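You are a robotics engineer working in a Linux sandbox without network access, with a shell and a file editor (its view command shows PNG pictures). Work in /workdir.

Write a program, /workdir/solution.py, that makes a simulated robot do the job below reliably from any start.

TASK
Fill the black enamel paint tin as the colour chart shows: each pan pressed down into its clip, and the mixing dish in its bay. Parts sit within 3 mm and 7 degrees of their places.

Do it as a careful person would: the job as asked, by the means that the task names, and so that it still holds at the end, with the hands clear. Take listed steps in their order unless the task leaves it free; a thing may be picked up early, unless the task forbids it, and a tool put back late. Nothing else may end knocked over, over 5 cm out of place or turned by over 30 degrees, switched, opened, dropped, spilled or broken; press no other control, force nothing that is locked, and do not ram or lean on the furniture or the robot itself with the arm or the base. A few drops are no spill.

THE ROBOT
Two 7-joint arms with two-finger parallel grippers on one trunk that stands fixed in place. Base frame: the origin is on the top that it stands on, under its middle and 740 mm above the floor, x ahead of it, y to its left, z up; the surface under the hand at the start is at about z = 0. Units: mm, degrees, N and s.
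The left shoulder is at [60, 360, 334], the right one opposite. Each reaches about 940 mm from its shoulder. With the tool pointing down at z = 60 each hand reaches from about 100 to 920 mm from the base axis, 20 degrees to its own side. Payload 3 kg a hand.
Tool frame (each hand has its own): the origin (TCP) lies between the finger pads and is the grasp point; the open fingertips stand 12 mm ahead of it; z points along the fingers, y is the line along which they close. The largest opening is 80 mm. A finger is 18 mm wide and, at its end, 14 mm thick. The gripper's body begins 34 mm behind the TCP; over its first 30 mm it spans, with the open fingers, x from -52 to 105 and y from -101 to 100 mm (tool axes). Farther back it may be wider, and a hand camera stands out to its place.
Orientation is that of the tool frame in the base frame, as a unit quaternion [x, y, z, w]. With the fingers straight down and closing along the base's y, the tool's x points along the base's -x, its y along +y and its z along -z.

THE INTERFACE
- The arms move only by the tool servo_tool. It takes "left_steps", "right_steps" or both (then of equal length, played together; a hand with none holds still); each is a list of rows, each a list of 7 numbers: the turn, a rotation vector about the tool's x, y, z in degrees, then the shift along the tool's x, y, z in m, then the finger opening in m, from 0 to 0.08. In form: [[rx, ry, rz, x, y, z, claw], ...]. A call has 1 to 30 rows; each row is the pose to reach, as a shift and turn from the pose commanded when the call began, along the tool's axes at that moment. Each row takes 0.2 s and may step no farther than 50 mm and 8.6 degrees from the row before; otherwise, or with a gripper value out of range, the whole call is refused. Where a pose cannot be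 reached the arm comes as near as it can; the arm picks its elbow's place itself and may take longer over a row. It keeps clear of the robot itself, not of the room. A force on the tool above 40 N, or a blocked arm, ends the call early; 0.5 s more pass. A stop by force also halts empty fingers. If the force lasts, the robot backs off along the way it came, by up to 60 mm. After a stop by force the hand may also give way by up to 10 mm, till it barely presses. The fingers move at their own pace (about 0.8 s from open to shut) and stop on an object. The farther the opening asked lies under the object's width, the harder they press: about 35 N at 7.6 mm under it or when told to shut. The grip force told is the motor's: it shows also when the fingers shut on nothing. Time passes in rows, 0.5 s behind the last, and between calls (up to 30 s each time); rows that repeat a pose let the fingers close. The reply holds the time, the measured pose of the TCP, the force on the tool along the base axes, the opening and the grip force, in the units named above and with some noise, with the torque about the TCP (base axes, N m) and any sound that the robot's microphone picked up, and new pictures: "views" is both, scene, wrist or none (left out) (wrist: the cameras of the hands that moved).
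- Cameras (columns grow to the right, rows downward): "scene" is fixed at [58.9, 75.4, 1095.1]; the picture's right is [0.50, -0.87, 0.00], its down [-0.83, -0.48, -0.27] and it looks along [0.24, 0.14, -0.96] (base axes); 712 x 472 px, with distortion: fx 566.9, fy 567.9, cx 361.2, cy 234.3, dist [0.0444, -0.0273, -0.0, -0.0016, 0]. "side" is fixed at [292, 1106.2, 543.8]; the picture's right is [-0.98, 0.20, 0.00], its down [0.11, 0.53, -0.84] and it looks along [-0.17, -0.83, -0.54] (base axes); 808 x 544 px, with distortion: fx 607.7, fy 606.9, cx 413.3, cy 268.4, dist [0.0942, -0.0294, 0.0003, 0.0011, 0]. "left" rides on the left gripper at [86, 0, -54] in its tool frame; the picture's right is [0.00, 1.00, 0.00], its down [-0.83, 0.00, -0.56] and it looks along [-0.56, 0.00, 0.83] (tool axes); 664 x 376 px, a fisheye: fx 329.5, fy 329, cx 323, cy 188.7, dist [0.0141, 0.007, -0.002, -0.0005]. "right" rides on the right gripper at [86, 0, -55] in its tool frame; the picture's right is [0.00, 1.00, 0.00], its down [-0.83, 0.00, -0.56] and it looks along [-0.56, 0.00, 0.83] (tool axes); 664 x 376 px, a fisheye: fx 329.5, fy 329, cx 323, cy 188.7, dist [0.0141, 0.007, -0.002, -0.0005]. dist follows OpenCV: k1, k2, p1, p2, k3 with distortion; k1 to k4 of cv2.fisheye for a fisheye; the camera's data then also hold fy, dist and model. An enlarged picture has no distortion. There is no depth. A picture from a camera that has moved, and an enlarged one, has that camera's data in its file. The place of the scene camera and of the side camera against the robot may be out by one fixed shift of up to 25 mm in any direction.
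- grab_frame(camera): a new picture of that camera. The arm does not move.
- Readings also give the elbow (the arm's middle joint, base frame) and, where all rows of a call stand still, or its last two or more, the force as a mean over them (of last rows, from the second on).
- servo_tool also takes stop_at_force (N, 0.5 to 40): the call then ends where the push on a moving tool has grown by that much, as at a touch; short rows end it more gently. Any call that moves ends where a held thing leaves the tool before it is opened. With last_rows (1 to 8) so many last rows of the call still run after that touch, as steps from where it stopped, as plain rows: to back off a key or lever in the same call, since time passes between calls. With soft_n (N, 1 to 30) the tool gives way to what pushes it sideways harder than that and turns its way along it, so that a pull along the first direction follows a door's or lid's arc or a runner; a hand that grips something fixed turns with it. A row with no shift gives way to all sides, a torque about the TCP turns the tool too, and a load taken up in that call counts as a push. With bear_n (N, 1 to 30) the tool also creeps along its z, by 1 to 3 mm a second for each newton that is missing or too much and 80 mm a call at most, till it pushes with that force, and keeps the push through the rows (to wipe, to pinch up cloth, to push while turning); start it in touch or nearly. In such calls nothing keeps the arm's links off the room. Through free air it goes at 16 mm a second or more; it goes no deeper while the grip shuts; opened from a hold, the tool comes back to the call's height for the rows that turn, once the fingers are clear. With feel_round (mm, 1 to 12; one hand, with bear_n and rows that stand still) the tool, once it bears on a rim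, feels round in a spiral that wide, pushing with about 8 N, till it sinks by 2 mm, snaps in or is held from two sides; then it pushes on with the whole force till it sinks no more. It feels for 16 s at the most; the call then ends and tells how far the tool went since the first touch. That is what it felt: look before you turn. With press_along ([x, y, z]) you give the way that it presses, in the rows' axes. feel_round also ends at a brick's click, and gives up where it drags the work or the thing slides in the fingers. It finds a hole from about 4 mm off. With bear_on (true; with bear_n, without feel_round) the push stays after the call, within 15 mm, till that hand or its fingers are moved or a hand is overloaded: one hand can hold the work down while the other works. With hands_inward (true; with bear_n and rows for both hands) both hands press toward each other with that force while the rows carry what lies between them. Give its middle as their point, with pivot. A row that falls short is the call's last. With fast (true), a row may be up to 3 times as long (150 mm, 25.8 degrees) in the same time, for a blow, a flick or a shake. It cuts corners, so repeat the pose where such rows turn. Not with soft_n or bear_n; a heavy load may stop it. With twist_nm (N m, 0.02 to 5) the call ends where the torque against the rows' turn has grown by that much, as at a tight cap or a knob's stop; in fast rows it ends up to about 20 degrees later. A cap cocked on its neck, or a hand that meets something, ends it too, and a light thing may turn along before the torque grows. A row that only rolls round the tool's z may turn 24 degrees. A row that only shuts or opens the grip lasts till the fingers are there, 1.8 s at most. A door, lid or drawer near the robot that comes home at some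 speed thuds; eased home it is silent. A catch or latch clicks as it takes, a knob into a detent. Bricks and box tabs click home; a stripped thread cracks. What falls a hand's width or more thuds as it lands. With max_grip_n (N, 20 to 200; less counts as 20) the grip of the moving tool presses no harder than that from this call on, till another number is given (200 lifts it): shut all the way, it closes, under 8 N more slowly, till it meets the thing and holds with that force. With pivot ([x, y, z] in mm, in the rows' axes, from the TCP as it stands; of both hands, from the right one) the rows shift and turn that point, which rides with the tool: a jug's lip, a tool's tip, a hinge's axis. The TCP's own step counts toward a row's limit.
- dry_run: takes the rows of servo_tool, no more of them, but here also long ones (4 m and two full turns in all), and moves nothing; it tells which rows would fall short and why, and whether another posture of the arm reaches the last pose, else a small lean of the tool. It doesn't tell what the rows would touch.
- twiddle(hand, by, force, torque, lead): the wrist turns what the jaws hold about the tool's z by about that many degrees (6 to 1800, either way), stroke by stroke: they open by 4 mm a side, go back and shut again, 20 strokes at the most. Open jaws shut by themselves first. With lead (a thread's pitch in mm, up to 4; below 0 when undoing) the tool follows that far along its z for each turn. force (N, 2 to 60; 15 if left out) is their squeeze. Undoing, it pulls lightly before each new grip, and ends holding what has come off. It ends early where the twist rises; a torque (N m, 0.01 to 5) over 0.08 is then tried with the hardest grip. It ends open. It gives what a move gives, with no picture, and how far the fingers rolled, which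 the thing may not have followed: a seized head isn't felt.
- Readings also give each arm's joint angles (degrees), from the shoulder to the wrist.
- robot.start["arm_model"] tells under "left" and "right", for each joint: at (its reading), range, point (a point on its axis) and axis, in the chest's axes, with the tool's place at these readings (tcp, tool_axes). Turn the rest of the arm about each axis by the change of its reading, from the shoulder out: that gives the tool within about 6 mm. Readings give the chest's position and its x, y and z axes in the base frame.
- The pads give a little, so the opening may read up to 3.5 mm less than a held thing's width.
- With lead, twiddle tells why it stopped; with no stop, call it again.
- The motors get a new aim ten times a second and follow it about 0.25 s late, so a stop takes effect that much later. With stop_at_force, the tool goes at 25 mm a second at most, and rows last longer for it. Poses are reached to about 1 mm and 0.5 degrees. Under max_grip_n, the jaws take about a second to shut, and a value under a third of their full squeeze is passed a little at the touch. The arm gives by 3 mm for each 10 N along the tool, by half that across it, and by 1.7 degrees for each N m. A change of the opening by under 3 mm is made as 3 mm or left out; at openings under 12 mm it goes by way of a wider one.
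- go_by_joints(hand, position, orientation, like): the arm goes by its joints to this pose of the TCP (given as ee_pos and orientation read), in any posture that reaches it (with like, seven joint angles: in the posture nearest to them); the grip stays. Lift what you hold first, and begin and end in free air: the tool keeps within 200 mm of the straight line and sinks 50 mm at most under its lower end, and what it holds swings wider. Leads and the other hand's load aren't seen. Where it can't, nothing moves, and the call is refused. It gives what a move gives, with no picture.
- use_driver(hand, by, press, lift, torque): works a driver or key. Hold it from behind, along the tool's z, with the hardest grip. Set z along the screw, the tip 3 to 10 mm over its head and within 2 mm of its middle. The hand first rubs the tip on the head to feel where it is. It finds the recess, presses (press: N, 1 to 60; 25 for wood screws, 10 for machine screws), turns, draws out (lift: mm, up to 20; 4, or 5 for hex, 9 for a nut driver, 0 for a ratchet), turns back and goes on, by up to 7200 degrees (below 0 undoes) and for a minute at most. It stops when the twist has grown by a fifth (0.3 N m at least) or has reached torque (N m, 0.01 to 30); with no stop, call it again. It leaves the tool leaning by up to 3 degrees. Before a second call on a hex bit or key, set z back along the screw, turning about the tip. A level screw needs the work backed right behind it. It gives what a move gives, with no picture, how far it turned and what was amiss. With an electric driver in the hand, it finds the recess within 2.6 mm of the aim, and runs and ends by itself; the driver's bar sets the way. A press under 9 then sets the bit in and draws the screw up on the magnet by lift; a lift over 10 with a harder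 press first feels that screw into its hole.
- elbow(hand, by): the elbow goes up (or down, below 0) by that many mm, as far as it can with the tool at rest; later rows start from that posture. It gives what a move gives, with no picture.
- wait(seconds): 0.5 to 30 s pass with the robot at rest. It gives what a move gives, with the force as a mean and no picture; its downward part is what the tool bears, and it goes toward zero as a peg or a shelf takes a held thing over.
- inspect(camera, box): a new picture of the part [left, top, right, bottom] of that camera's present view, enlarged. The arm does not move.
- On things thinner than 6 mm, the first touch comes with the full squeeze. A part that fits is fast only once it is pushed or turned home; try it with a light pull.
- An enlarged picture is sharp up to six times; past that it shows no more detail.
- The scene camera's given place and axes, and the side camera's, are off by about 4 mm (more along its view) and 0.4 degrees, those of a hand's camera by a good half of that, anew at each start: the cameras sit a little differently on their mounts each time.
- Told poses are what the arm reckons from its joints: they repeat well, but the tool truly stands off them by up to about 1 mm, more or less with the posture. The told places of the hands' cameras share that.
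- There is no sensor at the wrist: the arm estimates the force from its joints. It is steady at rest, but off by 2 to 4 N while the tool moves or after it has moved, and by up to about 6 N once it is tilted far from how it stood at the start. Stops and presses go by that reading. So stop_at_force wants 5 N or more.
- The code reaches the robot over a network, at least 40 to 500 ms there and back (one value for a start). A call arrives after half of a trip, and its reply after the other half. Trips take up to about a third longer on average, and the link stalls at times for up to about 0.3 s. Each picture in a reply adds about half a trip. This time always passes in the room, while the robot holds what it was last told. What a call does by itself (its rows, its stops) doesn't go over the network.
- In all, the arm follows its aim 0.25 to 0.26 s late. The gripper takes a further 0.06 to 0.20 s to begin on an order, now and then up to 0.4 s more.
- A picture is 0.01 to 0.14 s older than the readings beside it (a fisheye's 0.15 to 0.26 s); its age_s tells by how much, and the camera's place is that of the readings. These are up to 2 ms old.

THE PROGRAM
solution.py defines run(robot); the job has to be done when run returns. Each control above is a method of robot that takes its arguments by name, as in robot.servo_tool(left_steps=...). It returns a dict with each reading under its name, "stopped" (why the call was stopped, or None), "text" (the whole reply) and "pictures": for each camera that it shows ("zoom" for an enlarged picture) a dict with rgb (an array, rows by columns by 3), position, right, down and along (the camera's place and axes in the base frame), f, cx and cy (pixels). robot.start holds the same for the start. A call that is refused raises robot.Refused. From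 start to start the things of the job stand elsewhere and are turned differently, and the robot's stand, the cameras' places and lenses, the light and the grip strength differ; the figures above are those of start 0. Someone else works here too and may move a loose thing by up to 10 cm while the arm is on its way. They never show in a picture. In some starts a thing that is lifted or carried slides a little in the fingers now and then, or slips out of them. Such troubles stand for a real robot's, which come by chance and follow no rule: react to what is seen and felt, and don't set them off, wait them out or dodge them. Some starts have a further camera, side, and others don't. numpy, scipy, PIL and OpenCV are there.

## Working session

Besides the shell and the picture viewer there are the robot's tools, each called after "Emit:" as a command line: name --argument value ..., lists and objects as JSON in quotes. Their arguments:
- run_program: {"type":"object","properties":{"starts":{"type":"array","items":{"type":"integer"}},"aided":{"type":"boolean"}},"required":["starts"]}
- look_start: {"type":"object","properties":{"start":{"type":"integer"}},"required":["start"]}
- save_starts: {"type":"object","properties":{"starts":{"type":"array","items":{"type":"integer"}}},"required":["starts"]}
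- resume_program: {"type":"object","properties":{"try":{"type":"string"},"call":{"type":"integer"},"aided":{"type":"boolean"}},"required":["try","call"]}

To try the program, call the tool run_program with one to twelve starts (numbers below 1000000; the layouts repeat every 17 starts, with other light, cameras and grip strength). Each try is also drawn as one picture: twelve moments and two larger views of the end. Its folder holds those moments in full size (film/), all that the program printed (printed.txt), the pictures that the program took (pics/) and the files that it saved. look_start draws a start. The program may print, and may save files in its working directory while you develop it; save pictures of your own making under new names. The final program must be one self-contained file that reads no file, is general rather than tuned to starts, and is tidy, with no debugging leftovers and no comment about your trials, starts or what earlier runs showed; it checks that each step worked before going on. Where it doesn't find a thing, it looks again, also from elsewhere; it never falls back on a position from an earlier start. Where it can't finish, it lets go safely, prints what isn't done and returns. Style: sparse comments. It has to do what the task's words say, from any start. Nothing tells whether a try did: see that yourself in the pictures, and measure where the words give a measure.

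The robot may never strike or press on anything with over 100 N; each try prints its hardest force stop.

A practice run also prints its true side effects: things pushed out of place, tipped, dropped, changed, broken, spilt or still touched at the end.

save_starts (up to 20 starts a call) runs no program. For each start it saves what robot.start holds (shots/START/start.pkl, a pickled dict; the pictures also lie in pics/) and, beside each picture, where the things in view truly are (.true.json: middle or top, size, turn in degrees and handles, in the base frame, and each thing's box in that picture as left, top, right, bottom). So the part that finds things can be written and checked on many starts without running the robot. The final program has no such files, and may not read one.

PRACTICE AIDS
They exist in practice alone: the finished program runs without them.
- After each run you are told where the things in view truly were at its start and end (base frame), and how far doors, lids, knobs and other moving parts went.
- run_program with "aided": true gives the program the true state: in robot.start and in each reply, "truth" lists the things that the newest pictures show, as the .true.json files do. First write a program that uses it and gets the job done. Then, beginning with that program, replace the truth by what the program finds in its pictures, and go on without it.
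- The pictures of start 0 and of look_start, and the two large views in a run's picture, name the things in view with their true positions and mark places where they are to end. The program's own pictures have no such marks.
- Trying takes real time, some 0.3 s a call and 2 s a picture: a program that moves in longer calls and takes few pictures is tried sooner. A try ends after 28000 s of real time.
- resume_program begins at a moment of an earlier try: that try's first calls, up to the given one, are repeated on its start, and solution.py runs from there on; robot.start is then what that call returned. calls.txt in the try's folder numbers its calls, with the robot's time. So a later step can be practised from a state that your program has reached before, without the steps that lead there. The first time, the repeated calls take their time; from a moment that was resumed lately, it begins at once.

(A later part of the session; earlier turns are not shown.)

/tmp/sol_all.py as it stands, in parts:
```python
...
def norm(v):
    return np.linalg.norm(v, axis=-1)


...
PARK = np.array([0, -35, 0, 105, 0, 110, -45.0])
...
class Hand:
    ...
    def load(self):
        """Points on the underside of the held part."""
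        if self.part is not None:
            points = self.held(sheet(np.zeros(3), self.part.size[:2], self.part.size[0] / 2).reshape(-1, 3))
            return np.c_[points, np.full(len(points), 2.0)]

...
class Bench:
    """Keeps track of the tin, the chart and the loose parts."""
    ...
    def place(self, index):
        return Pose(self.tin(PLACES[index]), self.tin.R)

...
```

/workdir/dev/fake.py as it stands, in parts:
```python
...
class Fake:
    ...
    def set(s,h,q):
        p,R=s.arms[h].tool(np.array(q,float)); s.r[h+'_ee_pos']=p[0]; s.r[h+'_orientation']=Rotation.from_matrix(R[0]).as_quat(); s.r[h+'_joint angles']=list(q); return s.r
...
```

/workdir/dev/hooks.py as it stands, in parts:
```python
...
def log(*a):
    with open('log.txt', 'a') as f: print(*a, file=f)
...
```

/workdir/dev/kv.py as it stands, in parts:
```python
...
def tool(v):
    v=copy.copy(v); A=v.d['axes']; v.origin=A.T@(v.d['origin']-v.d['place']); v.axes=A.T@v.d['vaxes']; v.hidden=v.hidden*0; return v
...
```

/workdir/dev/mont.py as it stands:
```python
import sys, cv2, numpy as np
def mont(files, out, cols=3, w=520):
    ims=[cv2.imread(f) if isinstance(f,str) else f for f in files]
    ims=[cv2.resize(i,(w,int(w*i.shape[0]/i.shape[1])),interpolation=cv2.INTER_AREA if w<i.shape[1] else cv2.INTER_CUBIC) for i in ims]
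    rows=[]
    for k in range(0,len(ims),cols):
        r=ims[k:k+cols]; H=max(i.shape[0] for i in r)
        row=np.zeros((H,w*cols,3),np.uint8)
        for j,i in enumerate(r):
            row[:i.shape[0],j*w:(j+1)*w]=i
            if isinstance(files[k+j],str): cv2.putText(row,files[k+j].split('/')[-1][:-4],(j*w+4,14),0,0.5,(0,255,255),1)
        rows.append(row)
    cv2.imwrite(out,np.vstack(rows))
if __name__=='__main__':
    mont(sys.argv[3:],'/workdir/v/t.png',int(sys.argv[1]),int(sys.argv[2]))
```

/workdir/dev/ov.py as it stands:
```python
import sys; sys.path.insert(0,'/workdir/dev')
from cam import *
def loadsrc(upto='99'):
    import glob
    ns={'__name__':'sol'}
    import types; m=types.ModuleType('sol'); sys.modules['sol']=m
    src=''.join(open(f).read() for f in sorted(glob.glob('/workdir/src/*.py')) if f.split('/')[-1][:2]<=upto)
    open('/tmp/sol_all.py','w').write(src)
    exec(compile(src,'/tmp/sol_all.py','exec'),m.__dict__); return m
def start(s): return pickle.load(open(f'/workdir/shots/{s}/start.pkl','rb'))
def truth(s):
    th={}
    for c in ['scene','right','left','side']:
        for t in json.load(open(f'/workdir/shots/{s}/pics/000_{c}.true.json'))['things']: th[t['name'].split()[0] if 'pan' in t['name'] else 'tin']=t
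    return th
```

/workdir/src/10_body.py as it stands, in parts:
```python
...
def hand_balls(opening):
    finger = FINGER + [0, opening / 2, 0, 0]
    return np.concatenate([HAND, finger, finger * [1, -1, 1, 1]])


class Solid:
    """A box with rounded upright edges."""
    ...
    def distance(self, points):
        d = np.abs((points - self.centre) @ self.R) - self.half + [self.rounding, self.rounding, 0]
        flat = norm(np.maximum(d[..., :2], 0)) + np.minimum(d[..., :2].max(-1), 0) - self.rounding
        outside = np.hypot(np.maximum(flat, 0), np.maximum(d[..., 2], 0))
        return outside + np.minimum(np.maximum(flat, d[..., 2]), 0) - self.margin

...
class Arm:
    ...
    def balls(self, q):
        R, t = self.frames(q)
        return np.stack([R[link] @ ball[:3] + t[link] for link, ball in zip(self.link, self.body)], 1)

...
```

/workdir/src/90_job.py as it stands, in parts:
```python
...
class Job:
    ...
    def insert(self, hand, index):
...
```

```bash
cd /workdir && for r in 014_start0 014_start6 014_start9 014_start14; do echo "## $r"; grep -n -E "TROUBLE|SLID|refused|no route|no view|^dry|== (stage|slide)" runs/$r/log.txt | cut -c1-170 | head -40; done
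```

```text
## 014_start0
84:refused left [   1.   13.  -23.  158. -135.  -20. -163.] from [  38.   11.  -11.  137.  -75.   11. -108.] 2
296:TROUBLE the place is out of reach
303:refused left [ -11.   19.   56.  159.  111.  -20. -114.] from [   1.   15.   34.  162.   52.  -15. -110.] 2
396:TROUBLE the place is out of reach
400:refused left [ 63.  -8. -52. 166. 161. -30.   0.] from [ 26.  -5.  -8. 161. 161. -29. -29.] 2
402:refused left [ 63.  -8. -52. 166. 161. -30.   0.] from [ 43.  -7. -28. 164. 161. -30. -14.] 1
404:refused left [ 63.  -8. -52. 166. 161. -30.   0.] from [ 54.  -8. -41. 165. 160. -30.  -6.] 0
406:refused left [ -8.  12.  23. 165. 151. -15.  14.] from [ 19.   3.  -3. 165. 154. -21.   6.] 2
408:refused left [ -8.  12.  23. 165. 151. -15.  14.] from [  6.   8.   9. 165. 153. -18.  10.] 1
410:refused left [ -8.  12.  23. 165. 151. -15.  14.] from [ -2.  10.  16. 165. 152. -17.  12.] 0
412:refused left [ 21.  15. -13. 158.  19. -16. -24.] from [  7.  16.   6. 156.  90. -17.  -5.] 2
581:== slide 6 left Grasp(spin=0, lean=20, shift=0) 12 [447.5  97.4   0. ] [447.52237896  82.39005055   0.        ]
619:== stage 14 left Grasp(spin=270, lean=0, shift=0) 1 [ 267.8 -196.     0. ] [280.  10.   0.]
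666:== stage 16 right Grasp(spin=90, lean=0, shift=0) 9 [373.4 -24.5   4.1] [140. 150.   0.]
## 014_start6
283:refused left [-73.  39.  80. 164. -66.  43.  56.] from [-52.   1.  68. 159.   6.  47.  14.] 2
285:refused left [-73.  39.  80. 164. -66.  43.  56.] from [-61.  18.  74. 162. -28.  44.  33.] 1
287:refused left [-73.  39.  80. 164. -66.  43.  56.] from [-67.  26.  77. 163. -45.  42.  43.] 0
403:TROUBLE the left hand was stopped: stopped in row 2 (left hand): the force on the tool passed its limit at 40 N (the readings are from after the stop); the commanded 
471:TROUBLE there is no room for the fingers
491:refused left [-37. -14. -34. 162. -47.  13.  16.] from [ -78.   13.   -1.  164. -122.  -14.   33.] 2
512:== slide 8 left Grasp(spin=315, lean=50, shift=0) 29 [120.6 518.2   0. ] [113.08598762 505.2298115    0.        ]
536:TROUBLE the part is not where it was
543:== slide 8 left Grasp(spin=315, lean=50, shift=0) 28 [119.4 515.4   0. ] [104.3905884 515.4379215   0.       ]
564:TROUBLE the part is not where it was
571:== slide 8 left Grasp(spin=315, lean=50, shift=0) 28 [119.9 513.4   0. ] [127.37676858 500.43416791   0.        ]
589:refused left [ -19.  -17.  -75.  168. -139.  -23.  -49.] from [ -41.  -10.  -38.  167. -109.    5.  -35.] 2
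590:refused left [ -30.  -13.  -56.  167. -124.   -9.  -42.] from [ -41.  -10.  -38.  167. -109.    5.  -35.] 1
592:refused left [ -30.  -13.  -56.  167. -124.   -9.  -42.] from [ -34.  -12.  -48.  167. -117.   -1.  -39.] 0
596:TROUBLE the part is not where it was
602:== slide 8 left Grasp(spin=315, lean=50, shift=0) 28 [118.8 515.2   0. ] [133.84393575 489.18678004   0.        ]
623:TROUBLE the part is not where it was
631:== stage 15 left Grasp(spin=90, lean=20, shift=-4) 12 [ 443.  -124.1    0. ] [460.  50.   0.]
664:refused left [-14.  17.  60. 160. 128. -18.  80.] from [  7.  15.  37. 154.  79.  -2.  58.] 2
671:TROUBLE the place is out of reach
672:refused left [  4.   9.  30. 164.  74.  -5.  79.] from [-12.  16.  58. 160. 129. -18.  80.] 2
718:== stage 8 left Grasp(spin=180, lean=0, shift=-4) 46 [124.5 505.7   0. ] [420. 350.   0.]
729:TROUBLE there is no room for the fingers
735:== stage 8 left Grasp(spin=180, lean=0, shift=-4) 61 [124.8 505.8   0. ] [420. 350.   0.]
741:TROUBLE there is no room for the fingers
747:== slide 8 left Grasp(spin=330, lean=40, shift=0) 28 [124.5 505.3   0. ] [154.50813843 505.2667882    0.        ]
## 014_start9
117:refused left [-62.  29.  79. 161. -71.  41.  -8.] from [-46.  -8.  55. 166.  -1.  38. -56.] 2
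179:refused left [  -2.   12.  -21.  161. -132.  -18. -161.] from [  -2.    0.   -5.  159.  -75.    1. -143.] 2
186:TROUBLE the place is out of reach
214:refused left [   4.   12.  -23.  162. -127.  -17. -161.] from [-19.  14.  -9. 146. -59.  12. -56.] 2
216:refused left [   4.   12.  -23.  162. -127.  -17. -161.] from [  -8.   12.  -15.  154.  -94.   -3. -108.] 1
223:TROUBLE the place is out of reach
253:refused left [   3.   13.   25.  160.  131.  -19. -195.] from [   4.    9.   13.  164.   74.   -7. -126.] 2
260:TROUBLE the place is out of reach
263:refused left [   3.    9.   15.  164.   74.   -6. -126.] from [  -0.   13.   29.  161.  129.  -20. -192.] 2
298:TROUBLE the place is out of reach
303:refused left [  -2.   11.   47.  167. -150.   -3. -106.] from [   5.    4.   36.  162. -140.   -4. -117.] 2
305:refused left [  -2.   11.   47.  167. -150.   -3. -106.] from [   1.    8.   41.  165. -144.   -4. -112.] 1
307:refused left [  -2.   11.   47.  167. -150.   -3. -106.] from [  -1.   10.   44.  166. -146.   -4. -111.] 0
308:refused left [  -2.   11.   46.  167. -151.   -3. -105.] from [  -1.   10.   44.  166. -146.   -4. -111.] 2
310:refused left [  -2.   11.   46.  167. -151.   -3. -105.] from [  -1.   10.   44.  167. -146.   -3. -111.] 1
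312:refused left [  -2.   11.   46.  167. -151.   -3. -105.] from [  -4.   11.   47.  167. -147.   -3. -110.] 0
332:refused left [-20.  21.  63. 158. 122. -22.   6.] from [ 18.  12.  32. 160.  69.  -4.  37.] 2
339:TROUBLE the place is out of reach
344:refused left [  43.    6.  -29.  169. -154.   -7.  -12.] from [  41.    4.  -24.  166. -128.   -8.  -14.] 2
346:refused left [  43.    6.  -29.  169. -154.   -7.  -12.] from [  43.    5.  -29.  168. -138.   -7.  -17.] 1
348:refused left [  43.    6.  -29.  169. -154.   -7.  -12.] from [  46.    5.  -32.  169. -144.   -7.  -17.] 0
349:refused left [  43.    6.  -29.  169. -154.   -7.  -12.] from [  46.    5.  -32.  169. -144.   -7.  -17.] 2
351:refused left [  43.    6.  -29.  169. -154.   -7.  -12.] from [  46.    6.  -34.  169. -147.   -7.  -18.] 1
353:refused left [  43.    6.  -29.  169. -154.   -7.  -12.] from [  46.    6.  -34.  170. -148.   -7.  -18.] 0
362:held [ 0.2 -0.2  0.9] -2.0 0.36 [-1.4  0.2  3.3] 1.3 0.62 SLID
383:refused left [  78.   21.  -63.  158. -122.  -22.   50.] from [ 56.  11. -29. 160. -71.  -4.  38.] 2
390:TROUBLE the place is out of reach
393:refused left [ 55.  12. -28. 159. -71.  -4.  38.] from [  79.   22.  -64.  158. -121.  -23.   50.] 2
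579:held [-0.4 -0.1  1.8] 2.2 0.61 [-2.   0.1  2.7] 1.5 0.7 SLID
639:TROUBLE the place is out of reach
644:refused left [   8.   12.  -24.  165. -151.  -15.  -14.] from [  20.    1.  -19.  155. -149.  -25.   42.] 2
646:refused left [   8.   12.  -24.  165. -151.  -15.  -14.] from [  13.    7.  -21.  160. -150.  -20.   14.] 1
648:refused left [   8.   12.  -24.  165. -151.  -15.  -14.] from [   9.    9.  -20.  162. -152.  -18.    2.] 0
649:refused left [   8.   12.  -24.  165. -151.  -15.  -14.] from [   9.    9.  -20.  162. -152.  -18.    2.] 2
651:refused left [   8.   12.  -24.  165. -151.  -15.  -14.] from [   7.   11.  -19.  164. -154.  -16.   -3.] 1
653:refused left [   8.   12.  -24.  165. -151.  -15.  -14.] from [   5.   11.  -19.  164. -154.  -16.   -6.] 0
683:refused left [  -3.   12.  -20.  160. -132.  -18.   20.] from [ -5.   9. -17. 163. -80.  -7. -47.] 2
690:TROUBLE the place is out of reach
692:refused left [ -6.   9. -16. 163. -79.  -6. -48.] from [   1.   12.  -24.  161. -129.  -18.   16.] 2
713:TROUBLE the part is not where it was
## 014_start14
92:refused left [-69.  21.  63. 158. 122. -22. -29.] from [-42.  11.  27. 161.  69.  -4.   7.] 2
99:TROUBLE the place is out of reach
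130:refused left [  -8.   16.  -29.  155. -130.  -22. -162.] from [   8.   -4.  -34.  161.  -82.    1. -170.] 2
322:TROUBLE the pan stands up between the fingers
356:TROUBLE the pan stands up between the fingers
461:refused left [-52.  26.  68. 165. -68.  74.   6.] from [-47. -17.  42. 145. -18.  96. -36.] 2
463:refused left [-52.  26.  68. 165. -68.  74.   6.] from [-43.   4.  49. 155. -43.  84. -15.] 1
465:refused left [-52.  26.  68. 165. -68.  74.   6.] from [-45.  14.  56. 160. -54.  78.  -5.] 0
513:== slide 0 left Grasp(spin=135, lean=57, shift=0) 34 [163.4 286.9   0. ] [178.35612214 286.86769666   0.        ]
519:TROUBLE the part is not where it was
524:== slide 0 left Grasp(spin=120, lean=50, shift=0) 33 [165.7 288.2   0. ] [180.70688164 288.17588929   0.        ]
535:== stage 0 right Grasp(spin=0, lean=-20, shift=0) 10 [179.7 287.6   0. ] [140. 210.   0.]
543:TROUBLE the part is not where it was
547:== slide 0 right Grasp(spin=330, lean=-20, shift=0) 23 [168.1 285.8   0. ] [181.0896883  278.25970545   0.        ]
549:refused right [ 30.  56.  50. 107. -37.  33. -52.] from [67. 47.  6. 62. 12. 89. 40.] 2
551:refused right [ 30.  56.  50. 107. -37.  33. -52.] from [ 49.  52.  28.  84. -13.  61.  -6.] 1
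553:refused right [ 30.  56.  50. 107. -37.  33. -52.] from [ 40.  53.  38.  95. -24.  47. -29.] 0
554:refused right [ 20.  69.  63. 104. -59.  43. -41.] from [ 40.  53.  38.  95. -24.  47. -29.] 2
556:refused right [ 20.  69.  63. 104. -59.  43. -41.] from [ 31.  60.  49. 100. -40.  45. -36.] 1
558:refused right [ 20.  69.  63. 104. -59.  43. -41.] from [ 25.  65.  56. 102. -50.  44. -38.] 0
560:refused right [ 67.  37.  14. 115.  18.  14. -56.] from [ 48.  43.  27. 106.  -4.  24. -50.] 2
562:refused right [ 67.  37.  14. 115.  18.  14. -56.] from [ 56.  40.  21. 110.   5.  20. -52.] 1
564:refused right [ 67.  37.  14. 115.  18.  14. -56.] from [ 61.  39.  18. 112.  10.  17. -53.] 0
566:refused right [ 30.  54.  48. 110. -43.  27. -32.] from [ 39.  40.  30. 104. -12.  22. -44.] 2
568:refused right [ 30.  54.  48. 110. -43.  27. -32.] from [ 35.  47.  38. 107. -27.  24. -38.] 1
570:refused right [ 30.  54.  48. 110. -43.  27. -32.] from [ 33.  50.  43. 108. -36.  26. -34.] 0
589:TROUBLE the part is not where it was
593:== slide 0 right Grasp(spin=300, lean=-20, shift=0) 24 [168.9 284.3   0. ] [181.85137106 276.83439651   0.        ]
596:refused right [ 33.  51.  44. 112. -50.  21. -10.] from [ 45.  44.  28. 104. -21.  40.  20.] 2
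598:refused right [ 33.  51.  44. 112. -50.  21. -10.] from [ 40.  47.  35. 108. -34.  31.   5.] 1
600:refused right [ 33.  51.  44. 112. -50.  21. -10.] from [ 37.  48.  39. 110. -41.  26.  -3.] 0
601:refused right [ 30.  57.  51. 103. -33.  40. -70.] from [ 37.  48.  39. 110. -41.  26.  -3.] 2
603:refused right [ 30.  57.  51. 103. -33.  40. -70.] from [ 34.  53.  45. 106. -37.  33. -36.] 1
605:refused right [ 30.  57.  51. 103. -33.  40. -70.] from [ 32.  55.  47. 104. -34.  37. -53.] 0
606:refused right [ 33.  58.  50.  98. -30.  48. -86.] from [ 32.  55.  47. 104. -34.  37. -53.] 2
607:refused right [ 32.  56.  49. 101. -32.  42. -70.] from [ 32.  55.  47. 104. -34.  37. -53.] 1
609:refused right [ 32.  56.  49. 101. -32.  42. -70.] from [ 32.  55.  48. 103. -33.  40. -62.] 0
610:refused right [ 20.  67.  61. 107. -66.  38. -20.] from [ 32.  55.  48. 103. -33.  40. -62.] 2
612:refused right [ 20.  67.  61. 107. -66.  38. -20.] from [ 27.  60.  54. 105. -47.  38. -42.] 1
613:refused right [ 23.  64.  58. 106. -56.  38. -31.] from [ 27.  60.  54. 105. -47.  38. -42.] 0
```

View /workdir/runs/014_start0/film.png

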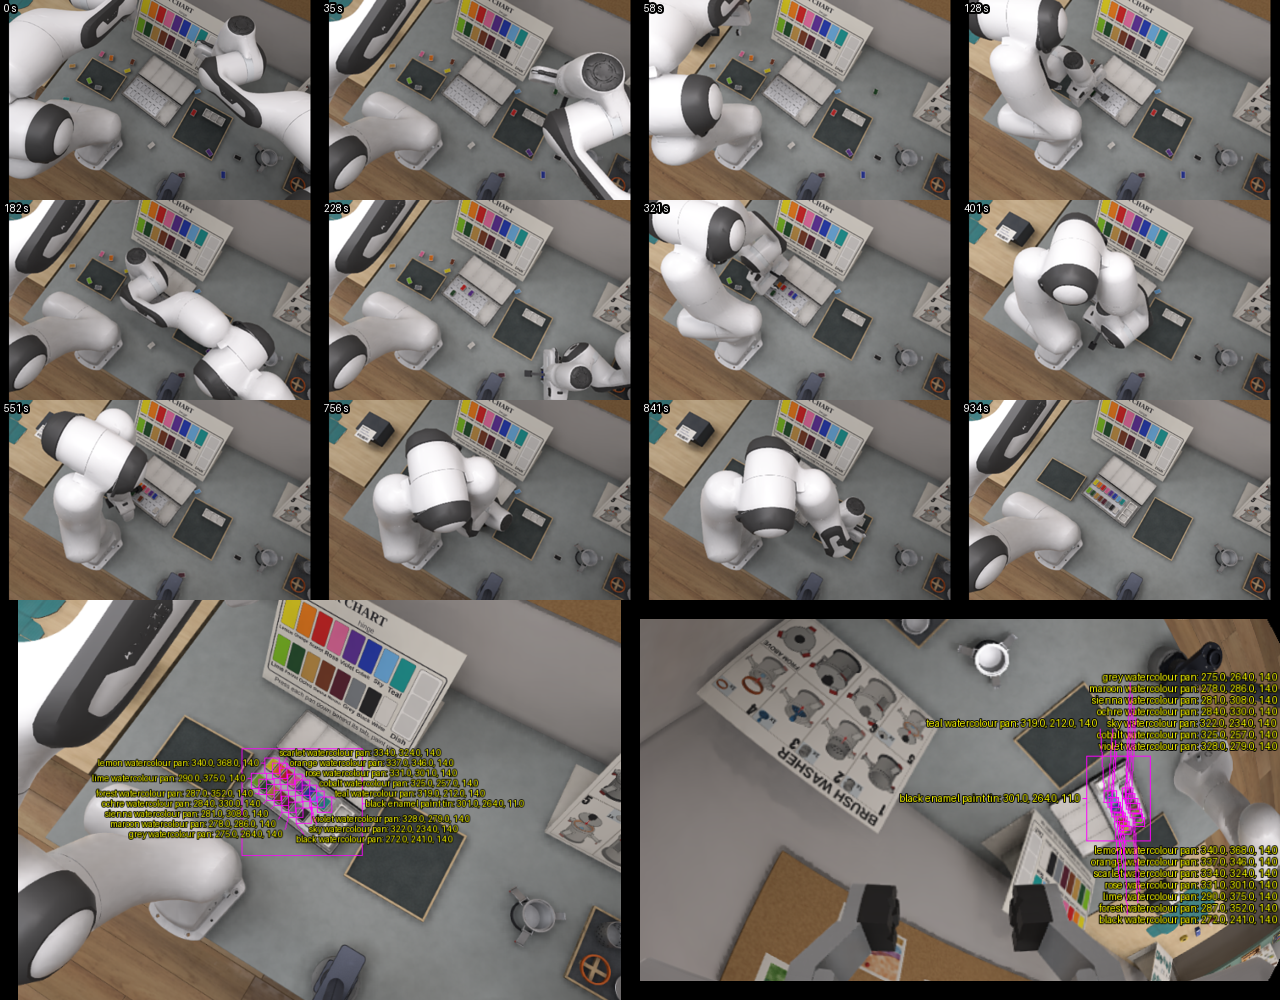

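```bash
cd /workdir && sed -n 310,324p runs/014_start14/log.txt | cut -c1-150; echo; sed -n 345,358p runs/014_start14/log.txt | cut -c1-150; echo; sed -n 390,404p runs/014_start6/log.txt | cut -c1-150; echo; sed -n 512,546p runs/014_start14/log.txt | cut -c1-150; grep -i -m3 refus runs/014_start9/calls.txt | cut -c1-400
```

```text
tin [292.44 356.66   0.  ] -77.74 53 0.51
picture 65 right zoom
held [-0.9 -0.3  1.5] 0.0 0.56 [ 0.1 -0.3  1.4] -8.3 0.42 
    412.4 r [298.2 445.7  46.3] w 28.5 F [-1.2, -0.6, -1.4]  
    416.4 r [298.2 445.4  31.7] w 28.5 F [-0.7, 0.8, -1.4] stopped in row 16 (right hand): the force on the tool changed by as much as was asked; the 
seat 1 (0, 0) 8 [-0.54 -0.26  2.36]
    419.0 r [298.5 446.1  29.6] w 28.5 F [-2.9, -6.9, 14.1]  
seat 1 (0, 0) 20 [-0.24  0.44  0.26]
    420.9 r [298.4 445.8  29.5] w 34.8 F [0.2, 1.6, 0.8]  
    422.1 r [299.  445.5  32.6] w 34.8 F [0.1, 0.7, 0.8]  
    423.2 r [298.7 445.7  32.7] w 28.5 F [-0.4, 0.2, 0.4]  
    424.8 r [298.7 445.6  32.7] w 34.8 F [0.8, -0.2, 0.0]  
TROUBLE the pan stands up between the fingers
    426.2 r [298.4 445.7  46.4] w 34.8 F [0.2, 1.0, -1.2]  
    427.7 r [300.7 435.6  81.6] w 34.8 F [-0.9, 2.7, 0.0]  

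picture 70 right zoom
held [-0.8  0.5  1.6] 0.0 0.56 [-0.1  0.5  1.1] 0.2 0.53 
    457.4 r [318.  358.2  46.2] w 28.5 F [-0.3, 0.6, -1.8]  
    461.1 r [318.1 358.3  32.6] w 28.5 F [-2.6, 0.9, 2.2] stopped in row 15 (right hand): the force on the tool changed by as much as was asked; the c
seat 5 (0, 0) 8 [-0.14  0.17  3.26]
    464.0 r [317.8 358.6  29.6] w 28.5 F [-6.9, -5.8, 17.7]  
seat 5 (0, 0) 20 [-0.44  0.47  0.26]
    465.5 r [317.8 358.3  29.6] w 34.8 F [-1.7, 0.7, 1.4]  
    466.9 r [317.9 357.5  31.8] w 34.8 F [-2.2, 0.6, 0.4]  
    468.0 r [318.1 357.5  32. ] w 28.5 F [-1.4, 0.4, 0.1]  
    469.1 r [318.1 357.6  32. ] w 34.8 F [-2.0, 0.7, 0.1]  
TROUBLE the pan stands up between the fingers
    470.5 r [318.5 358.1  46.4] w 34.8 F [-0.2, 0.6, -0.5]  
    472.0 r [320.2 347.6  80.3] w 34.8 F [-2.1, 0.5, -0.4]  

held [-1.4  0.5  0.8] 0.1 0.57 [-1.9  0.5  1.1] 0.0 0.58 
    467.8 l [289.4 177.6  46.5] w 29.2 F [0.5, -0.9, 0.6]  
    471.4 l [290.5 178.   31.6] w 29.2 F [0.1, -0.8, 1.8] stopped in row 15 (left hand): the force on the tool changed by as much as was asked; the co
seat 5 (0, 0) 8 [0.6  0.33 2.26]
    473.5 l [289.7 178.3  29.2] w 29.2 F [0.5, -0.9, 3.2] stopped in row 8 (left hand): the force on the tool changed by as much as was asked; the com
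seat 5 (0, 0) 20 [-0.2   0.63 -0.14]
    474.5 l [290.  177.4  29.3] w 35.2 F [0.6, -1.6, 1.7]  
    475.7 l [290.2 177.3  40.7] w 35.2 F [0.4, -2.1, -0.8]  
    476.6 l [290.2 177.3  40.6] w 16.1 F [0.3, -2.1, -0.7]  
    477.6 l [286.8 178.5  39.6] w 16.1 F [0.7, -1.8, 0.7]  
    480.5 l [286.9 178.5  34.9] w 16.1 F [-0.1, -1.5, 2.5] stopped in row 11 (left hand): the force on the tool changed by as much as was asked; the c
press [ 0.56 -0.13  0.36]
    481.3 l [286.8 178.8  35. ] w 16.3 F [-0.8, -1.5, 0.6] stopped in row 2 (left hand): the force on the tool passed its limit at 40 N (the readings 
TROUBLE the left hand was stopped: stopped in row 2 (left hand): the force on the tool passed its limit at 40 N (the readings are from after the stop)
    482.7 l [287.  178.8  49.3] w 16.1 F [-0.4, -0.5, -0.6]  

    676.5 l [248.5 441.7  60. ] w 15.9 F [0.4, -2.6, 0.9]  
== slide 0 left Grasp(spin=135, lean=57, shift=0) 34 [163.4 286.9   0. ] [178.35612214 286.86769666   0.        ]
    680.9 l [248.6 441.6  60.5] w 0.0 F [-0.1, -2.9, 0.8]  
    683.2 l [222.6 318.6  56.5] w 0.0 F [0.8, -2.5, 0.0]  
    685.3 l [183.2 264.6  54.7] w 0.0 F [1.7, -2.0, -1.3]  
picture 88 left zoom
sight [163.4 286.9   0. ] [164.32 286.69   0.  ] 176.1 12 0.76
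TROUBLE the part is not where it was
    687.6 l [244.3 222.8 198.2] w 0.0 F [0.6, -1.9, -0.5]  
    689.5 l [232.4 237.  345.6] w 0.0 F [0.6, -1.1, 0.1]  
picture 89 left whole
picture 90 left zoom
== slide 0 left Grasp(spin=120, lean=50, shift=0) 33 [165.7 288.2   0. ] [180.70688164 288.17588929   0.        ]
    695.8 l [260.1 330.2 176.4] w 0.0 F [1.5, -1.7, -2.0]  
    697.8 l [177.3 264.1  57.9] w 0.0 F [1.0, -2.3, -0.5]  
picture 91 left zoom
sight [165.7 288.2   0. ] [164.66 287.53   0.09] 175.9 14 0.77
    699.7 l [167.  283.6  40.3] w 0.0 F [0.5, -2.0, -1.7]  
    703.4 l [167.  283.7  26.6] w 0.0 F [1.0, -1.5, -0.3] stopped in row 15 (left hand): the force on the tool changed by as much as was asked; the co
    704.7 l [166.9 282.8  26.8] w 0.0 F [1.7, -2.7, 13.6]  
    707.3 l [180.8 283.8  26.3] w 0.0 F [-1.8, -1.2, 9.6]  
    708.6 l [181.4 283.5  36.3] w 0.0 F [2.0, -2.1, -0.8]  
    710.0 l [191.6 262.8  56.2] w 0.0 F [0.5, -2.6, -0.2]  
== stage 0 right Grasp(spin=0, lean=-20, shift=0) 10 [179.7 287.6   0. ] [140. 210.   0.]
    712.5 r [ 367.  -360.4  642. ] w 34.0 F [-2.6, 1.1, -2.4]  
    714.5 l [421.1 332.8 258.8] w 0.0 F [0.7, -1.6, -0.2]  
    716.5 l [366.9 360.8 642.3] w 0.0 F [0.2, -1.6, 0.8]  
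    718.7 r [530.8 -19.1 346.3] w 34.0 F [-0.8, 0.0, -1.2]  
    720.9 r [190.1 287.1  61.7] w 34.0 F [-0.4, 1.8, -0.7]  
picture 92 right zoom
sight [179.7 287.6   0. ] [181.39 285.8   -4.1 ] 176.6 20 0.25
TROUBLE the part is not where it was
    725.3 r [238.8 315.6 225.5] w 34.0 F [-3.5, -0.2, -1.2]  
picture 93 right whole
picture 94 right zoom
```

```bash
cd /workdir && grep -h "stopped in row" runs/014_start6/log.txt | sed 's/.*stopped in row/ /' | cut -c4-420 | sort | uniq -c | sort -rn | awk '!s[substr($0,20,60)]++' | head -4; grep -n "40 N" runs/014_start{6,9}/log.txt | cut -c1-130; sed -n 1,3p runs/014_start6/calls.txt | cut -c1-300; grep -n -E " 48[01]\.[0-9]" runs/014_start6/calls.txt | cut -c1-400; grep -n "picture" runs/014_start6/log.txt | awk -F: '$1>380 && $1<404'; python3 -c "
import pickle
d=pickle.load(open('shots/0/start.pkl','rb')); print(d['arm_model']['left']['range'])"
```

```text
     11 6 (left hand): the force on the tool changed by as much as was asked; the commanded pose now lies on the row's line, as far along as the tool got 
      6  (left hand): the force on the tool changed by as much as was asked; the commanded pose now lies on the row's line, as far along as the tool got 
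      2  (left hand): the force on the tool passed its limit at 40 N (the readings are from after the stop); the commanded pose is now the measured one 
      1 5 (right hand): the force on the tool changed by as much as was asked; the commanded pose now lies on the row's line, as far along as the tool got 
runs/014_start6/log.txt:179:    216.8 l [390.3 203.7  28.3] w 29.0 F [0.2, -1.9, 2.8] stopped in row 6 (left hand): the force on t
runs/014_start6/log.txt:402:    481.3 l [286.8 178.8  35. ] w 16.3 F [-0.8, -1.5, 0.6] stopped in row 2 (left hand): the force on 
runs/014_start6/log.txt:403:TROUBLE the left hand was stopped: stopped in row 2 (left hand): the force on the tool passed its limi
runs/014_start9/log.txt:960:    1126.0 l [335.3 349.7  35.2] w 15.6 F [0.2, -1.1, 1.0] stopped in row 7 (left hand): the force on 
1 1.2 s servo_tool
2 2.2 s servo_tool
3 4.0 s go_by_joints
340:340 480.5 s servo_tool
341:341 481.3 s servo_tool
387:picture 68 left zoom
389:picture 69 left zoom
[[-164.0, 164.0], [-99.0, 99.0], [-164.0, 164.0], [6.0, 174.0], [-164.0, 164.0], [-33.0, 179.0], [-209.0, 119.0]]
```

```bash
cd /workdir && sed -n 581,600p runs/014_start0/log.txt | cut -c1-130; echo; sed -n 747,775p runs/014_start6/log.txt | cut -c1-130
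```

```text
== slide 6 left Grasp(spin=0, lean=20, shift=0) 12 [447.5  97.4   0. ] [447.52237896  82.39005055   0.        ]
    761.3 l [274.6 260.2  60.3] w 0.0 F [-1.6, 0.1, -1.8]  
    763.1 l [316.2 162.   63.8] w 0.0 F [-0.3, -0.5, -0.3]  
    764.9 l [451.6 102.1  66.8] w 0.0 F [-1.6, 0.7, -0.6]  
picture 92 left zoom
sight [447.5  97.4   0. ] [447.51  94.09  -0.24] 51.1 20 0.78
    767.2 l [444.5  91.   38.7] w 0.0 F [0.7, 1.1, 0.0]  
    771.1 l [445.3  90.8  26.5] w 0.0 F [-0.6, -0.9, 1.0] stopped in row 16 (left hand): the force on the tool changed by as much 
    772.2 l [445.4  90.6  26.5] w 0.0 F [0.3, -1.6, 2.3]  
    774.9 l [445.7  76.4  26.4] w 0.0 F [-0.7, 3.3, 5.3]  
    776.1 l [444.1  75.7  36. ] w 0.0 F [0.1, 0.8, -0.2]  
    777.4 l [451.3  84.3  65.1] w 0.0 F [-0.5, -0.1, 0.7]  
== direct 6 left Grasp(spin=180, lean=30, shift=0) 22 [447.5  79.    0. ]
    778.9 l [451.2  84.2  64.8] w 34.0 F [-0.5, -0.1, 0.7]  
    782.1 l [438.1  66.8  59.7] w 34.0 F [-1.7, -0.7, -1.7]  
picture 93 left zoom
sight [447.5  79.    0. ] [448.09  80.01  -0.04] 51.1 20 0.81
    784.4 l [447.8  80.   33.8] w 34.0 F [0.1, -1.0, 0.6]  
    786.5 l [448.1  79.7  22.2] w 34.0 F [-0.5, -1.0, -1.5]  
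    787.7 l [448.1  79.7  22.2] w 28.9 F [-0.4, -1.0, -1.5]  

== slide 8 left Grasp(spin=330, lean=40, shift=0) 28 [124.5 505.3   0. ] [154.50813843 505.2667882    0.        ]
    996.7 l [155.4 557.5 345.7] w 0.0 F [-0.3, -0.2, -1.5]  
    999.2 l [248.  451.8 248.5] w 0.0 F [-1.3, 1.0, -0.9]  
    1001.2 l [260.3 379.2 168. ] w 0.0 F [-2.2, -0.7, 0.4]  
    1003.3 l [315.2 365.  151.4] w 0.0 F [-2.7, -0.3, -0.8]  
    1004.6 l [162.3 467.8  41.7] w 0.0 F [0.4, -0.3, -0.8]  
    1005.6 l [143.7 512.6  62.2] w 0.0 F [-1.3, -1.6, 0.0]  
picture 117 left zoom
sight [124.5 505.3   0. ] [125.26 506.64   0.  ] 51.2 16 0.83
    1007.2 l [126.  507.3  39.2] w 0.0 F [-0.1, -0.2, 1.2]  
    1011.0 l [126.6 507.   27.2] w 0.0 F [-0.1, -0.5, 0.4] stopped in row 16 (left hand): the force on the tool changed by as much
    1012.2 l [126.5 507.   27. ] w 0.0 F [0.0, -1.7, 8.8]  
    1016.4 l [154.9 507.2  27. ] w 0.0 F [-2.4, -1.0, 7.8]  
    1017.8 l [155.7 506.5  37. ] w 0.0 F [0.0, -1.0, -0.8]  
    1019.1 l [174.4 513.4  59.7] w 0.0 F [-0.4, -0.4, -0.1]  
== direct 8 left Grasp(spin=0, lean=40, shift=0) 23 [155.3 506.6   0. ]
    1020.5 l [174.2 513.6  60.2] w 34.0 F [-0.1, -0.2, 0.1]  
    1022.0 l [167.9 522.9  56.5] w 34.0 F [-0.7, -1.5, -1.7]  
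picture 118 left zoom
sight [155.3 506.6   0. ] [154.93 506.     0.  ] 51.5 20 0.84
    1023.9 l [155.8 507.   34. ] w 34.0 F [-0.1, 0.4, -0.3]  
    1026.1 l [155.5 506.9  22.2] w 34.0 F [-1.3, -1.0, 0.4]  
    1027.1 l [155.5 506.9  22.1] w 29.2 F [-1.2, -0.7, 0.3]  
    1028.4 l [155.8 507.   34.3] w 29.2 F [-0.9, -1.4, -1.8]  
    1029.6 l [167.3 521.7  57.1] w 29.2 F [-0.4, -1.4, -1.2]  
    1031.4 l [178.1 445.2 105.4] w 29.2 F [-1.7, -0.8, -0.3]  
    1033.2 l [310.9 385.   63.1] w 29.2 F [-1.5, 0.0, -0.2]  
    1035.1 l [454.2 202.7  95. ] w 29.2 F [0.0, -0.3, 0.2]  
    1036.1 l [430.5 194.   64.7] w 29.2 F [-0.2, 0.1, 0.7]  
```

```bash
cd /workdir && cat > dev/t_ref2.py <<'EOF'
import sys,re; sys.path.insert(0,'dev')
from kv import *
from fake import Fake
np.set_printoptions(suppress=True,linewidth=200)
S=loadsrc('80'); S.log=lambda *a:None
B=S.Bench(Fake(S,0)); room=B.room
def parts(name,q,opening=34):
    arm=room.arms[name]; q=np.array([q],float); place,axes=arm.tool(q); hand=S.hand_balls(opening); body=arm.balls(q)[0]
    hc=place+hand[:,:3]@axes[0].T; hr=hand[:,3]
    def d(a,ar,b,br): return (np.linalg.norm(a[:,None]-b,axis=-1)-ar[:,None]-br).min()
    L=lambda *k:(body[np.isin(arm.link,k)],arm.body[np.isin(arm.link,k),3])
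    mate=room.mate(arm); mb=mate.balls(S.PARK[None])[0]
    allc=np.concatenate([hc,L(5,6)[0]]); allr=np.r_[hr,L(5,6)[1]]
    def cyl(a): return np.min([S.Solid(a.foot+75*S.UP,(130,130,160),rounding=65).distance(allc)-allr])
    fa=(arm.link==5)&(arm.body[:,2]<950)
    return np.round([d(hc,hr,*L(1,2)),d(*L(5,6),*L(1,2)),d(hc,hr,body[fa],arm.body[fa,3]),d(hc,hr,*L(3,4)),cyl(arm),d(allc,allr,mb,mate.body[:,3]),cyl(mate),place[0,2]])
if __name__=='__main__':
    seen=set()
    for run in sys.argv[1:]:
        for l in open(f'runs/{run}/log.txt'):
            if l.startswith('refused') and l.strip().endswith(' 0'):
                n=[float(x) for x in re.findall(r'-?\d+',l)]
                print(l.split()[1][0],np.int32(n[:7]),parts(l.split()[1],n[:7]),'from',parts(l.split()[1],n[7:14]))
    P=[]
    for run in sys.argv[1:]:
        for f in sorted(glob.glob(f'runs/{run}/k*.pkl')):
            d=pickle.load(open(f,'rb')); P.append(parts(d['hand'],d['joints'][d['hand']]))
    print('accepted lowest'); print(np.sort(P,0)[:8])
EOF
python3 dev/t_ref2.py 014_start{0,6,9,14}; python3 -c "
import pickle
for r,k in (('014_start6',69),): print(pickle.load(open(f'runs/{r}/k{k:03d}.pkl','rb'))['joints'])"; sed -n 172,181p runs/014_start6/log.txt | cut -c1-120;  sed -n 950,962p runs/014_start9/log.txt | cut -c1-120
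```

```text
l [ 63  -8 -52 166 161 -30   0] [ 18.  15.  77. 178.  50. 515. 575. 131.] from [ 33.  31.  77. 178.  50. 518. 580. 137.]
l [ -8  12  23 165 151 -15  14] [ 54.  72.  93. 202.  42. 528. 571.  61.] from [ 52.  74.  91. 199.  45. 534. 579.  71.]
l [-73  39  80 164 -66  43  56] [131.  13. 132. 261. 123. 437. 468.  70.] from [128.  41. 132. 260. 121. 464. 491.  63.]
l [ -30  -13  -56  167 -124   -9  -42] [100.  12.  99. 210. 136. 715. 807. 147.] from [118.  13. 106. 221. 141. 711. 803. 138.]
l [  -2   11   47  167 -150   -3 -106] [ 47.  11. 104. 218.  42. 359. 381.  62.] from [ 57.  22. 103. 217.  51. 352. 374.  65.]
l [  -2   11   46  167 -151   -3 -105] [ 45.  11. 104. 218.  40. 362. 384.  61.] from [ 51.  13. 104. 218.  46. 356. 378.  63.]
l [  43    6  -29  169 -154   -7  -12] [ 49.  47. 101. 213.  39. 459. 495.  61.] from [ 53.  44. 101. 213.  47. 445. 480.  65.]
l [  43    6  -29  169 -154   -7  -12] [ 49.  47. 101. 213.  39. 459. 495.  61.] from [ 46.  41. 101. 213.  40. 457. 493.  61.]
l [   8   12  -24  165 -151  -15  -14] [ 54.  70.  93. 202.  42. 559. 589.  61.] from [ 61.  92.  90. 197.  51. 559. 594.  77.]
l [   8   12  -24  165 -151  -15  -14] [ 54.  70.  93. 202.  42. 559. 589.  61.] from [ 54.  76.  92. 200.  46. 559. 590.  66.]
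l [ 63  -8 -52 166 161 -30   0] [ 18.  15.  77. 178.  50. 515. 575. 131.] from [ 31.  29.  77. 178.  49. 518. 580. 136.]
r [ 89  -4   0 122   0  62 -31] [376. 184. 128. 266. 440.  36. 205. 341.] from [334. 177. 135. 265. 402.  32. 198. 311.]
r [141  -6 -51 122  -6  62 -27] [320. 184. 131. 266. 440.  34. 203. 338.] from [332. 182. 131. 266. 431.  36. 206. 335.]
l [-52  26  68 165 -68  74   6] [ 79.   7. 135. 255.  52. 438. 487.  61.] from [ 90.  52. 134. 247.  79. 484. 553. 103.]
r [ 30  56  50 107 -37  33 -52] [453. 206. 127. 255. 373.  47.  33.  64.] from [499. 220. 133. 262. 407.  60.  66.  53.]
r [ 20  69  63 104 -59  43 -41] [449. 210. 129. 261. 359.  52.  41.  72.] from [463. 212. 130. 261. 367.  71.  51.  42.]
r [ 67  37  14 115  18  14 -56] [461. 195. 117. 239. 389.  23.  34.  67.] from [471. 199. 120. 242. 393.  26.  44.  68.]
r [ 30  54  48 110 -43  27 -32] [450. 202. 125. 250. 364.  53.  39.  63.] from [467. 205. 125. 250. 378.  76.  66.  74.]
r [ 33  51  44 112 -50  21 -10] [453. 199. 122. 245. 354.  51.  37.  64.] from [472. 202. 125. 250. 371.  61.  47.  56.]
r [ 30  57  51 103 -33  40 -70] [460. 211. 125. 259. 385.  52.  40.  69.] from [465. 210. 126. 257. 382.  67.  51.  57.]
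r [ 32  56  49 101 -32  42 -70] [466. 214. 125. 260. 391.  57.  44.  69.] from [462. 211. 125. 259. 387.  61.  47.  63.]
r [ 23  64  58 106 -56  38 -31] [450. 207. 130. 258. 359.  52.  38.  63.] from [455. 209. 129. 258. 370.  52.  37.  62.]
r [ 21  67  64 101 -51  50 -60] [451. 214. 122. 261. 377.  53.  46.  89.] from [444. 212. 122. 260. 381.  51.  45.  97.]
r [ 24  70  63  96 -49  56 -77] [466. 219. 121. 251. 381.  57.  45.  67.] from [463. 221. 118. 252. 397.  62.  57.  67.]
r [ 20  65  60 109 -73  35   1] [446. 203. 129. 256. 339.  53.  42.  71.] from [455. 207. 131. 259. 360.  55.  42.  64.]
accepted lowest
[[ 51.  23.  85. 189.  39.  19.  41.  53.]
 [ 51.  23.  85. 189.  39.  19.  41.  53.]
 [ 51.  23.  85. 190.  40.  19.  43.  53.]
 [ 54.  23.  85. 190.  42.  19.  44.  53.]
 [ 54.  34.  85. 190.  42.  26.  44.  53.]
 [ 54.  34.  85. 190.  44.  26.  45.  53.]
 [ 55.  34.  85. 190.  44.  33.  45.  55.]
 [ 57.  38.  85. 190.  44.  33.  51.  56.]]
{'right': array([  0.7, -34.8,  -0.3, 104.8,  -0.4, 110.1, -44.9]), 'left': array([  28.7,    4.5,    6.8,  160.2,   10.6,   34.8, -169.3])}
picture 47 left zoom
tin [300.9  201.86   0.  ] 164.8 37 0.65
picture 48 left zoom
held [-1.3 -0.2  0.3] 0.1 0.74 [-1.3 -0.2  0.3] 0.2 0.74 
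    211.6 l [390.4 203.4  45.4] w 29.0 F [0.2, -1.7, 0.8]  
    215.2 l [390.9 203.4  31. ] w 29.0 F [0.3, -1.5, 2.0] stopped in row 15 (left hand): the force on the tool changed b
seat 9 (0, 0) 8 [ 0.34 -0.05  2.62]
    216.8 l [390.3 203.7  28.3] w 29.0 F [0.2, -1.9, 2.8] stopped in row 6 (left hand): the force on the tool passed its
seat 9 (0, 0) 20 [-0.26  0.25 -0.08]
    218.3 l [390.3 203.8  28.3] w 35.0 F [0.8, -1.8, 1.6]  
tin [309.17 265.36   0.  ] -90.59 27 0.69
picture 148 left zoom
held [-0.6 -0.3  1.6] -0.1 0.71 [-2.3 -0.4  0.9] -9.6 0.67 
    1115.9 l [335.2 349.1  47.4] w 28.5 F [0.6, -1.9, 1.5]  
    1119.8 l [335.1 348.9  30.7] w 28.9 F [0.1, -1.5, 2.9] stopped in row 16 (left hand): the force on the tool changed 
seat 1 (0, 0) 8 [ 0.01 -0.2   0.77]
    1121.2 l [335.1 348.9  30.6] w 34.6 F [-0.1, -1.6, 2.5]  
    1122.4 l [335.  349.2  42.1] w 34.6 F [-0.2, -1.0, -1.0]  
    1123.4 l [335.  349.2  42. ] w 15.6 F [-0.2, -1.0, -0.9]  
    1124.2 l [335.2 349.9  40. ] w 15.6 F [1.3, -1.8, 0.1]  
    1126.0 l [335.3 349.7  35.2] w 15.6 F [0.2, -1.1, 1.0] stopped in row 7 (left hand): the force on the tool passed it
press [0.21 0.   0.07]
    1127.0 l [335.1 349.5  41.1] w 15.6 F [1.4, -0.8, -0.9]  
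```

```bash
cd /workdir && cat dev/ov.py dev/fake.py dev/t_study.py; python3 - <<'EOF'
import sys; sys.path.insert(0,'dev')
from ov import *
import numpy as np
for s in range(17):
    T=truth(s); out=[]
    for k,v in T.items():
        p=np.array(v['middle'] if isinstance(v,dict) else v[0])
        r=np.hypot(p[0]-60,abs(p[1])-360); r0=np.hypot(p[0],p[1])
        if r<185 or r0<125: out.append(f"{k.split()[0]}({p[0]:.0f},{p[1]:.0f}) r{min(r,r0):.0f}")
    print(s,' '.join(out))
EOF
```

```text
import sys; sys.path.insert(0,'/workdir/dev')
from cam import *
def loadsrc(upto='99'):
    import glob
    ns={'__name__':'sol'}
    import types; m=types.ModuleType('sol'); sys.modules['sol']=m
    src=''.join(open(f).read() for f in sorted(glob.glob('/workdir/src/*.py')) if f.split('/')[-1][:2]<=upto)
    open('/tmp/sol_all.py','w').write(src)
    exec(compile(src,'/tmp/sol_all.py','exec'),m.__dict__); return m
def start(s): return pickle.load(open(f'/workdir/shots/{s}/start.pkl','rb'))
def truth(s):
    th={}
    for c in ['scene','right','left','side']:
        for t in json.load(open(f'/workdir/shots/{s}/pics/000_{c}.true.json'))['things']: th[t['name'].split()[0] if 'pan' in t['name'] else 'tin']=t
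    return th
# kinematic stand-in for the robot, to try planning offline
import sys; sys.path.insert(0,'/workdir/dev')
from ov import *
from scipy.spatial.transform import Rotation
class Fake:
    class Refused(Exception): pass
    def __init__(s,S,n):
        s.start=start(n); s.S=S; s.r=dict(s.start); s.r['stopped']=None
        s.arms={h:S.Arm(h,s.start['arm_model'][h],np.array(s.start['chest position'])) for h in ('left','right')}
    def set(s,h,q):
        p,R=s.arms[h].tool(np.array(q,float)); s.r[h+'_ee_pos']=p[0]; s.r[h+'_orientation']=Rotation.from_matrix(R[0]).as_quat(); s.r[h+'_joint angles']=list(q); return s.r
    def go_by_joints(s,hand,position,orientation,like): return s.set(hand,like)
    def servo_tool(s,**k):
        for h in s.arms:
            if h+'_steps' in k:
                row=np.array(k[h+'_steps'][-1]); R=Rotation.from_quat(s.r[h+'_orientation']).as_matrix()
                q,ok=s.arms[h].solve((s.r[h+'_ee_pos']+R@row[3:6]*1000)[None],(R@Rotation.from_rotvec(row[:3],degrees=True).as_matrix())[None],[s.r[h+'_joint angles']],40,.3); s.set(h,q[0])
        return s.r
    def grab_frame(s,camera): return s.r
    def inspect(s,camera,box): return {'pictures':{'zoom':s.r['pictures'][camera]}}
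if __name__=='__main__':
    import types,time; m=types.ModuleType('sol'); sys.modules['sol']=m; exec(open('/workdir/solution.py').read(),m.__dict__)
    m.keep=lambda *a:None; m.log=lambda *a: print(*a) if a[0]!='hop' else None
    t=time.time(); m.run(Fake(m,int(sys.argv[1]))); print(time.time()-t)
import sys,time; sys.path.insert(0,'dev')
from kv import *
from fake import Fake
from multiprocessing import Pool
cv2.setNumThreads(1)
np.set_printoptions(suppress=True,linewidth=200)
S=loadsrc('70'); charts=pickle.load(open('/tmp/charts.pkl','rb'))
ORDER='lemon orange scarlet rose violet cobalt sky teal lime forest ochre sienna maroon grey black white dish'.split()
def job(s):
    out=[]; S.log=lambda *a: out.append(' '.join(map(str,a))) if a[0].strip() else None
    vs=kall(S,f'009_start{s}'); th=truth(s); calib(S,vs); t=time.time()
    B=S.Bench(Fake(S,s))
    for v in vs: B.room.joints=v.d['joints']; v.hide(B.room.robot_balls())
    c=charts[s]; B.chart=(S.Pose(*c[:2]),c[2],1)
    B.study(vs[:-1]); w=B.wanted()
    err={ORDER[k]:(p.pose.centre+6*S.UP-th[ORDER[k]]['centre']).round() .tolist() for k,p in w.items() if ORDER[k] in th}
    print(s,round(time.time()-t),out,len(w),'dish',[p.pose.centre.round() for p in B.loose if p.colour is None],{k:e for k,e in err.items() if S.norm(np.array(e))>3.5},flush=True)
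    pickle.dump(dict(tin=B.tin,chart=B.chart,loose=B.loose,rims=B.clutter.rims,tops=B.clutter.tops),open(f'/tmp/bench{s}.pkl','wb'))
with Pool(2) as P: R=P.map(job,eval(sys.argv[1]) if len(sys.argv)>1 else (0,1,2,3,6,7,9,11,14,16))Traceback (most recent call last):
  File "<stdin>", line 7, in <module>
KeyError: 'middle'
```

```bash
cd /workdir && python3 - <<'EOF'
import sys; sys.path.insert(0,'dev')
from ov import *
import numpy as np
for s in range(17):
    T=truth(s); out=[]
    for k,v in T.items():
        p=np.array(v['centre'])
        r=np.hypot(p[0]-60,abs(p[1])-360); r0=np.hypot(p[0],p[1])
        if r<185 or r0<105: out.append(f"{k}({p[0]:.0f},{p[1]:.0f},{p[2]:.0f}) r{min(r,r0):.0f}")
    t=T['tin']['centre']; print(s,len(T),'tin r',round(np.hypot(t[0]-60,t[1]-360)),' '.join(out))
EOF
```

```text
0 16 tin r 259 maroon(83,-21,6) r86
1 16 tin r 318 lime(177,396,12) r122 grey(196,240,6) r181 black(158,-205,6) r183
2 16 tin r 292 orange(76,468,6) r109 forest(79,36,6) r87 ochre(113,237,6) r134 maroon(180,-224,6) r181 black(85,-49,6) r98
3 16 tin r 388 lime(164,442,6) r132 grey(189,387,6) r132
4 16 tin r 458 orange(110,222,6) r147
5 16 tin r 320 sky(221,-271,6) r184 grey(185,314,6) r133 black(177,-226,6) r178
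6 16 tin r 287 sky(158,-244,6) r152 lime(121,519,6) r170
7 16 tin r 393 
8 16 tin r 290 cobalt(168,-232,6) r167 ochre(74,212,6) r149
9 16 tin r 268 sky(93,8,6) r93
10 16 tin r 256 forest(90,-41,6) r99
11 16 tin r 380 lemon(139,433,6) r108 black(225,-406,6) r171
12 16 tin r 239 lemon(171,357,6) r111 scarlet(76,-63,6) r99 forest(36,231,6) r131
13 16 tin r 306 sky(179,-264,6) r153 sienna(107,214,6) r153 black(73,-178,6) r182
14 16 tin r 232 lemon(164,286,6) r128
15 16 tin r 339 lemon(122,250,6) r126 orange(150,202,6) r182
16 16 tin r 383 lemon(217,337,12) r159 forest(101,-194,6) r171
```

Emit:
save_starts --starts '[19,36,28]'

```text
shots/19: start.pkl, pics/000_scene.true.json, pics/000_right.true.json, pics/000_left.true.json, pics/000_side.true.json
shots/36: start.pkl, pics/000_scene.true.json, pics/000_right.true.json, pics/000_left.true.json, pics/000_side.true.json
shots/28: start.pkl, pics/000_scene.true.json, pics/000_right.true.json, pics/000_left.true.json, pics/000_side.true.json
```

```bash
cd /workdir && python3 - <<'EOF'
import sys; sys.path.insert(0,'dev')
from ov import *
for s in (2,19,36,11,28):
    T=truth(s); print(s,{k:T[k]['centre'] for k in ('tin','orange','lemon','black') if k in T})
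EOF
```

```text
2 {'tin': [273.0, 160.0, 11.0], 'orange': [76.0, 468.0, 6.0], 'lemon': [401.0, 548.0, 6.0], 'black': [85.0, -49.0, 6.0]}
19 {'tin': [273.0, 160.0, 11.0], 'orange': [76.0, 468.0, 6.0], 'lemon': [401.0, 548.0, 6.0], 'black': [85.0, -49.0, 6.0]}
36 {'tin': [273.0, 160.0, 11.0], 'orange': [76.0, 468.0, 6.0], 'lemon': [401.0, 548.0, 6.0], 'black': [85.0, -49.0, 6.0]}
11 {'tin': [295.0, 62.0, 11.0], 'orange': [466.0, 318.0, 6.0], 'lemon': [139.0, 433.0, 6.0], 'black': [225.0, -406.0, 6.0]}
28 {'tin': [295.0, 62.0, 11.0], 'orange': [466.0, 318.0, 6.0], 'lemon': [139.0, 433.0, 6.0], 'black': [225.0, -406.0, 6.0]}
```

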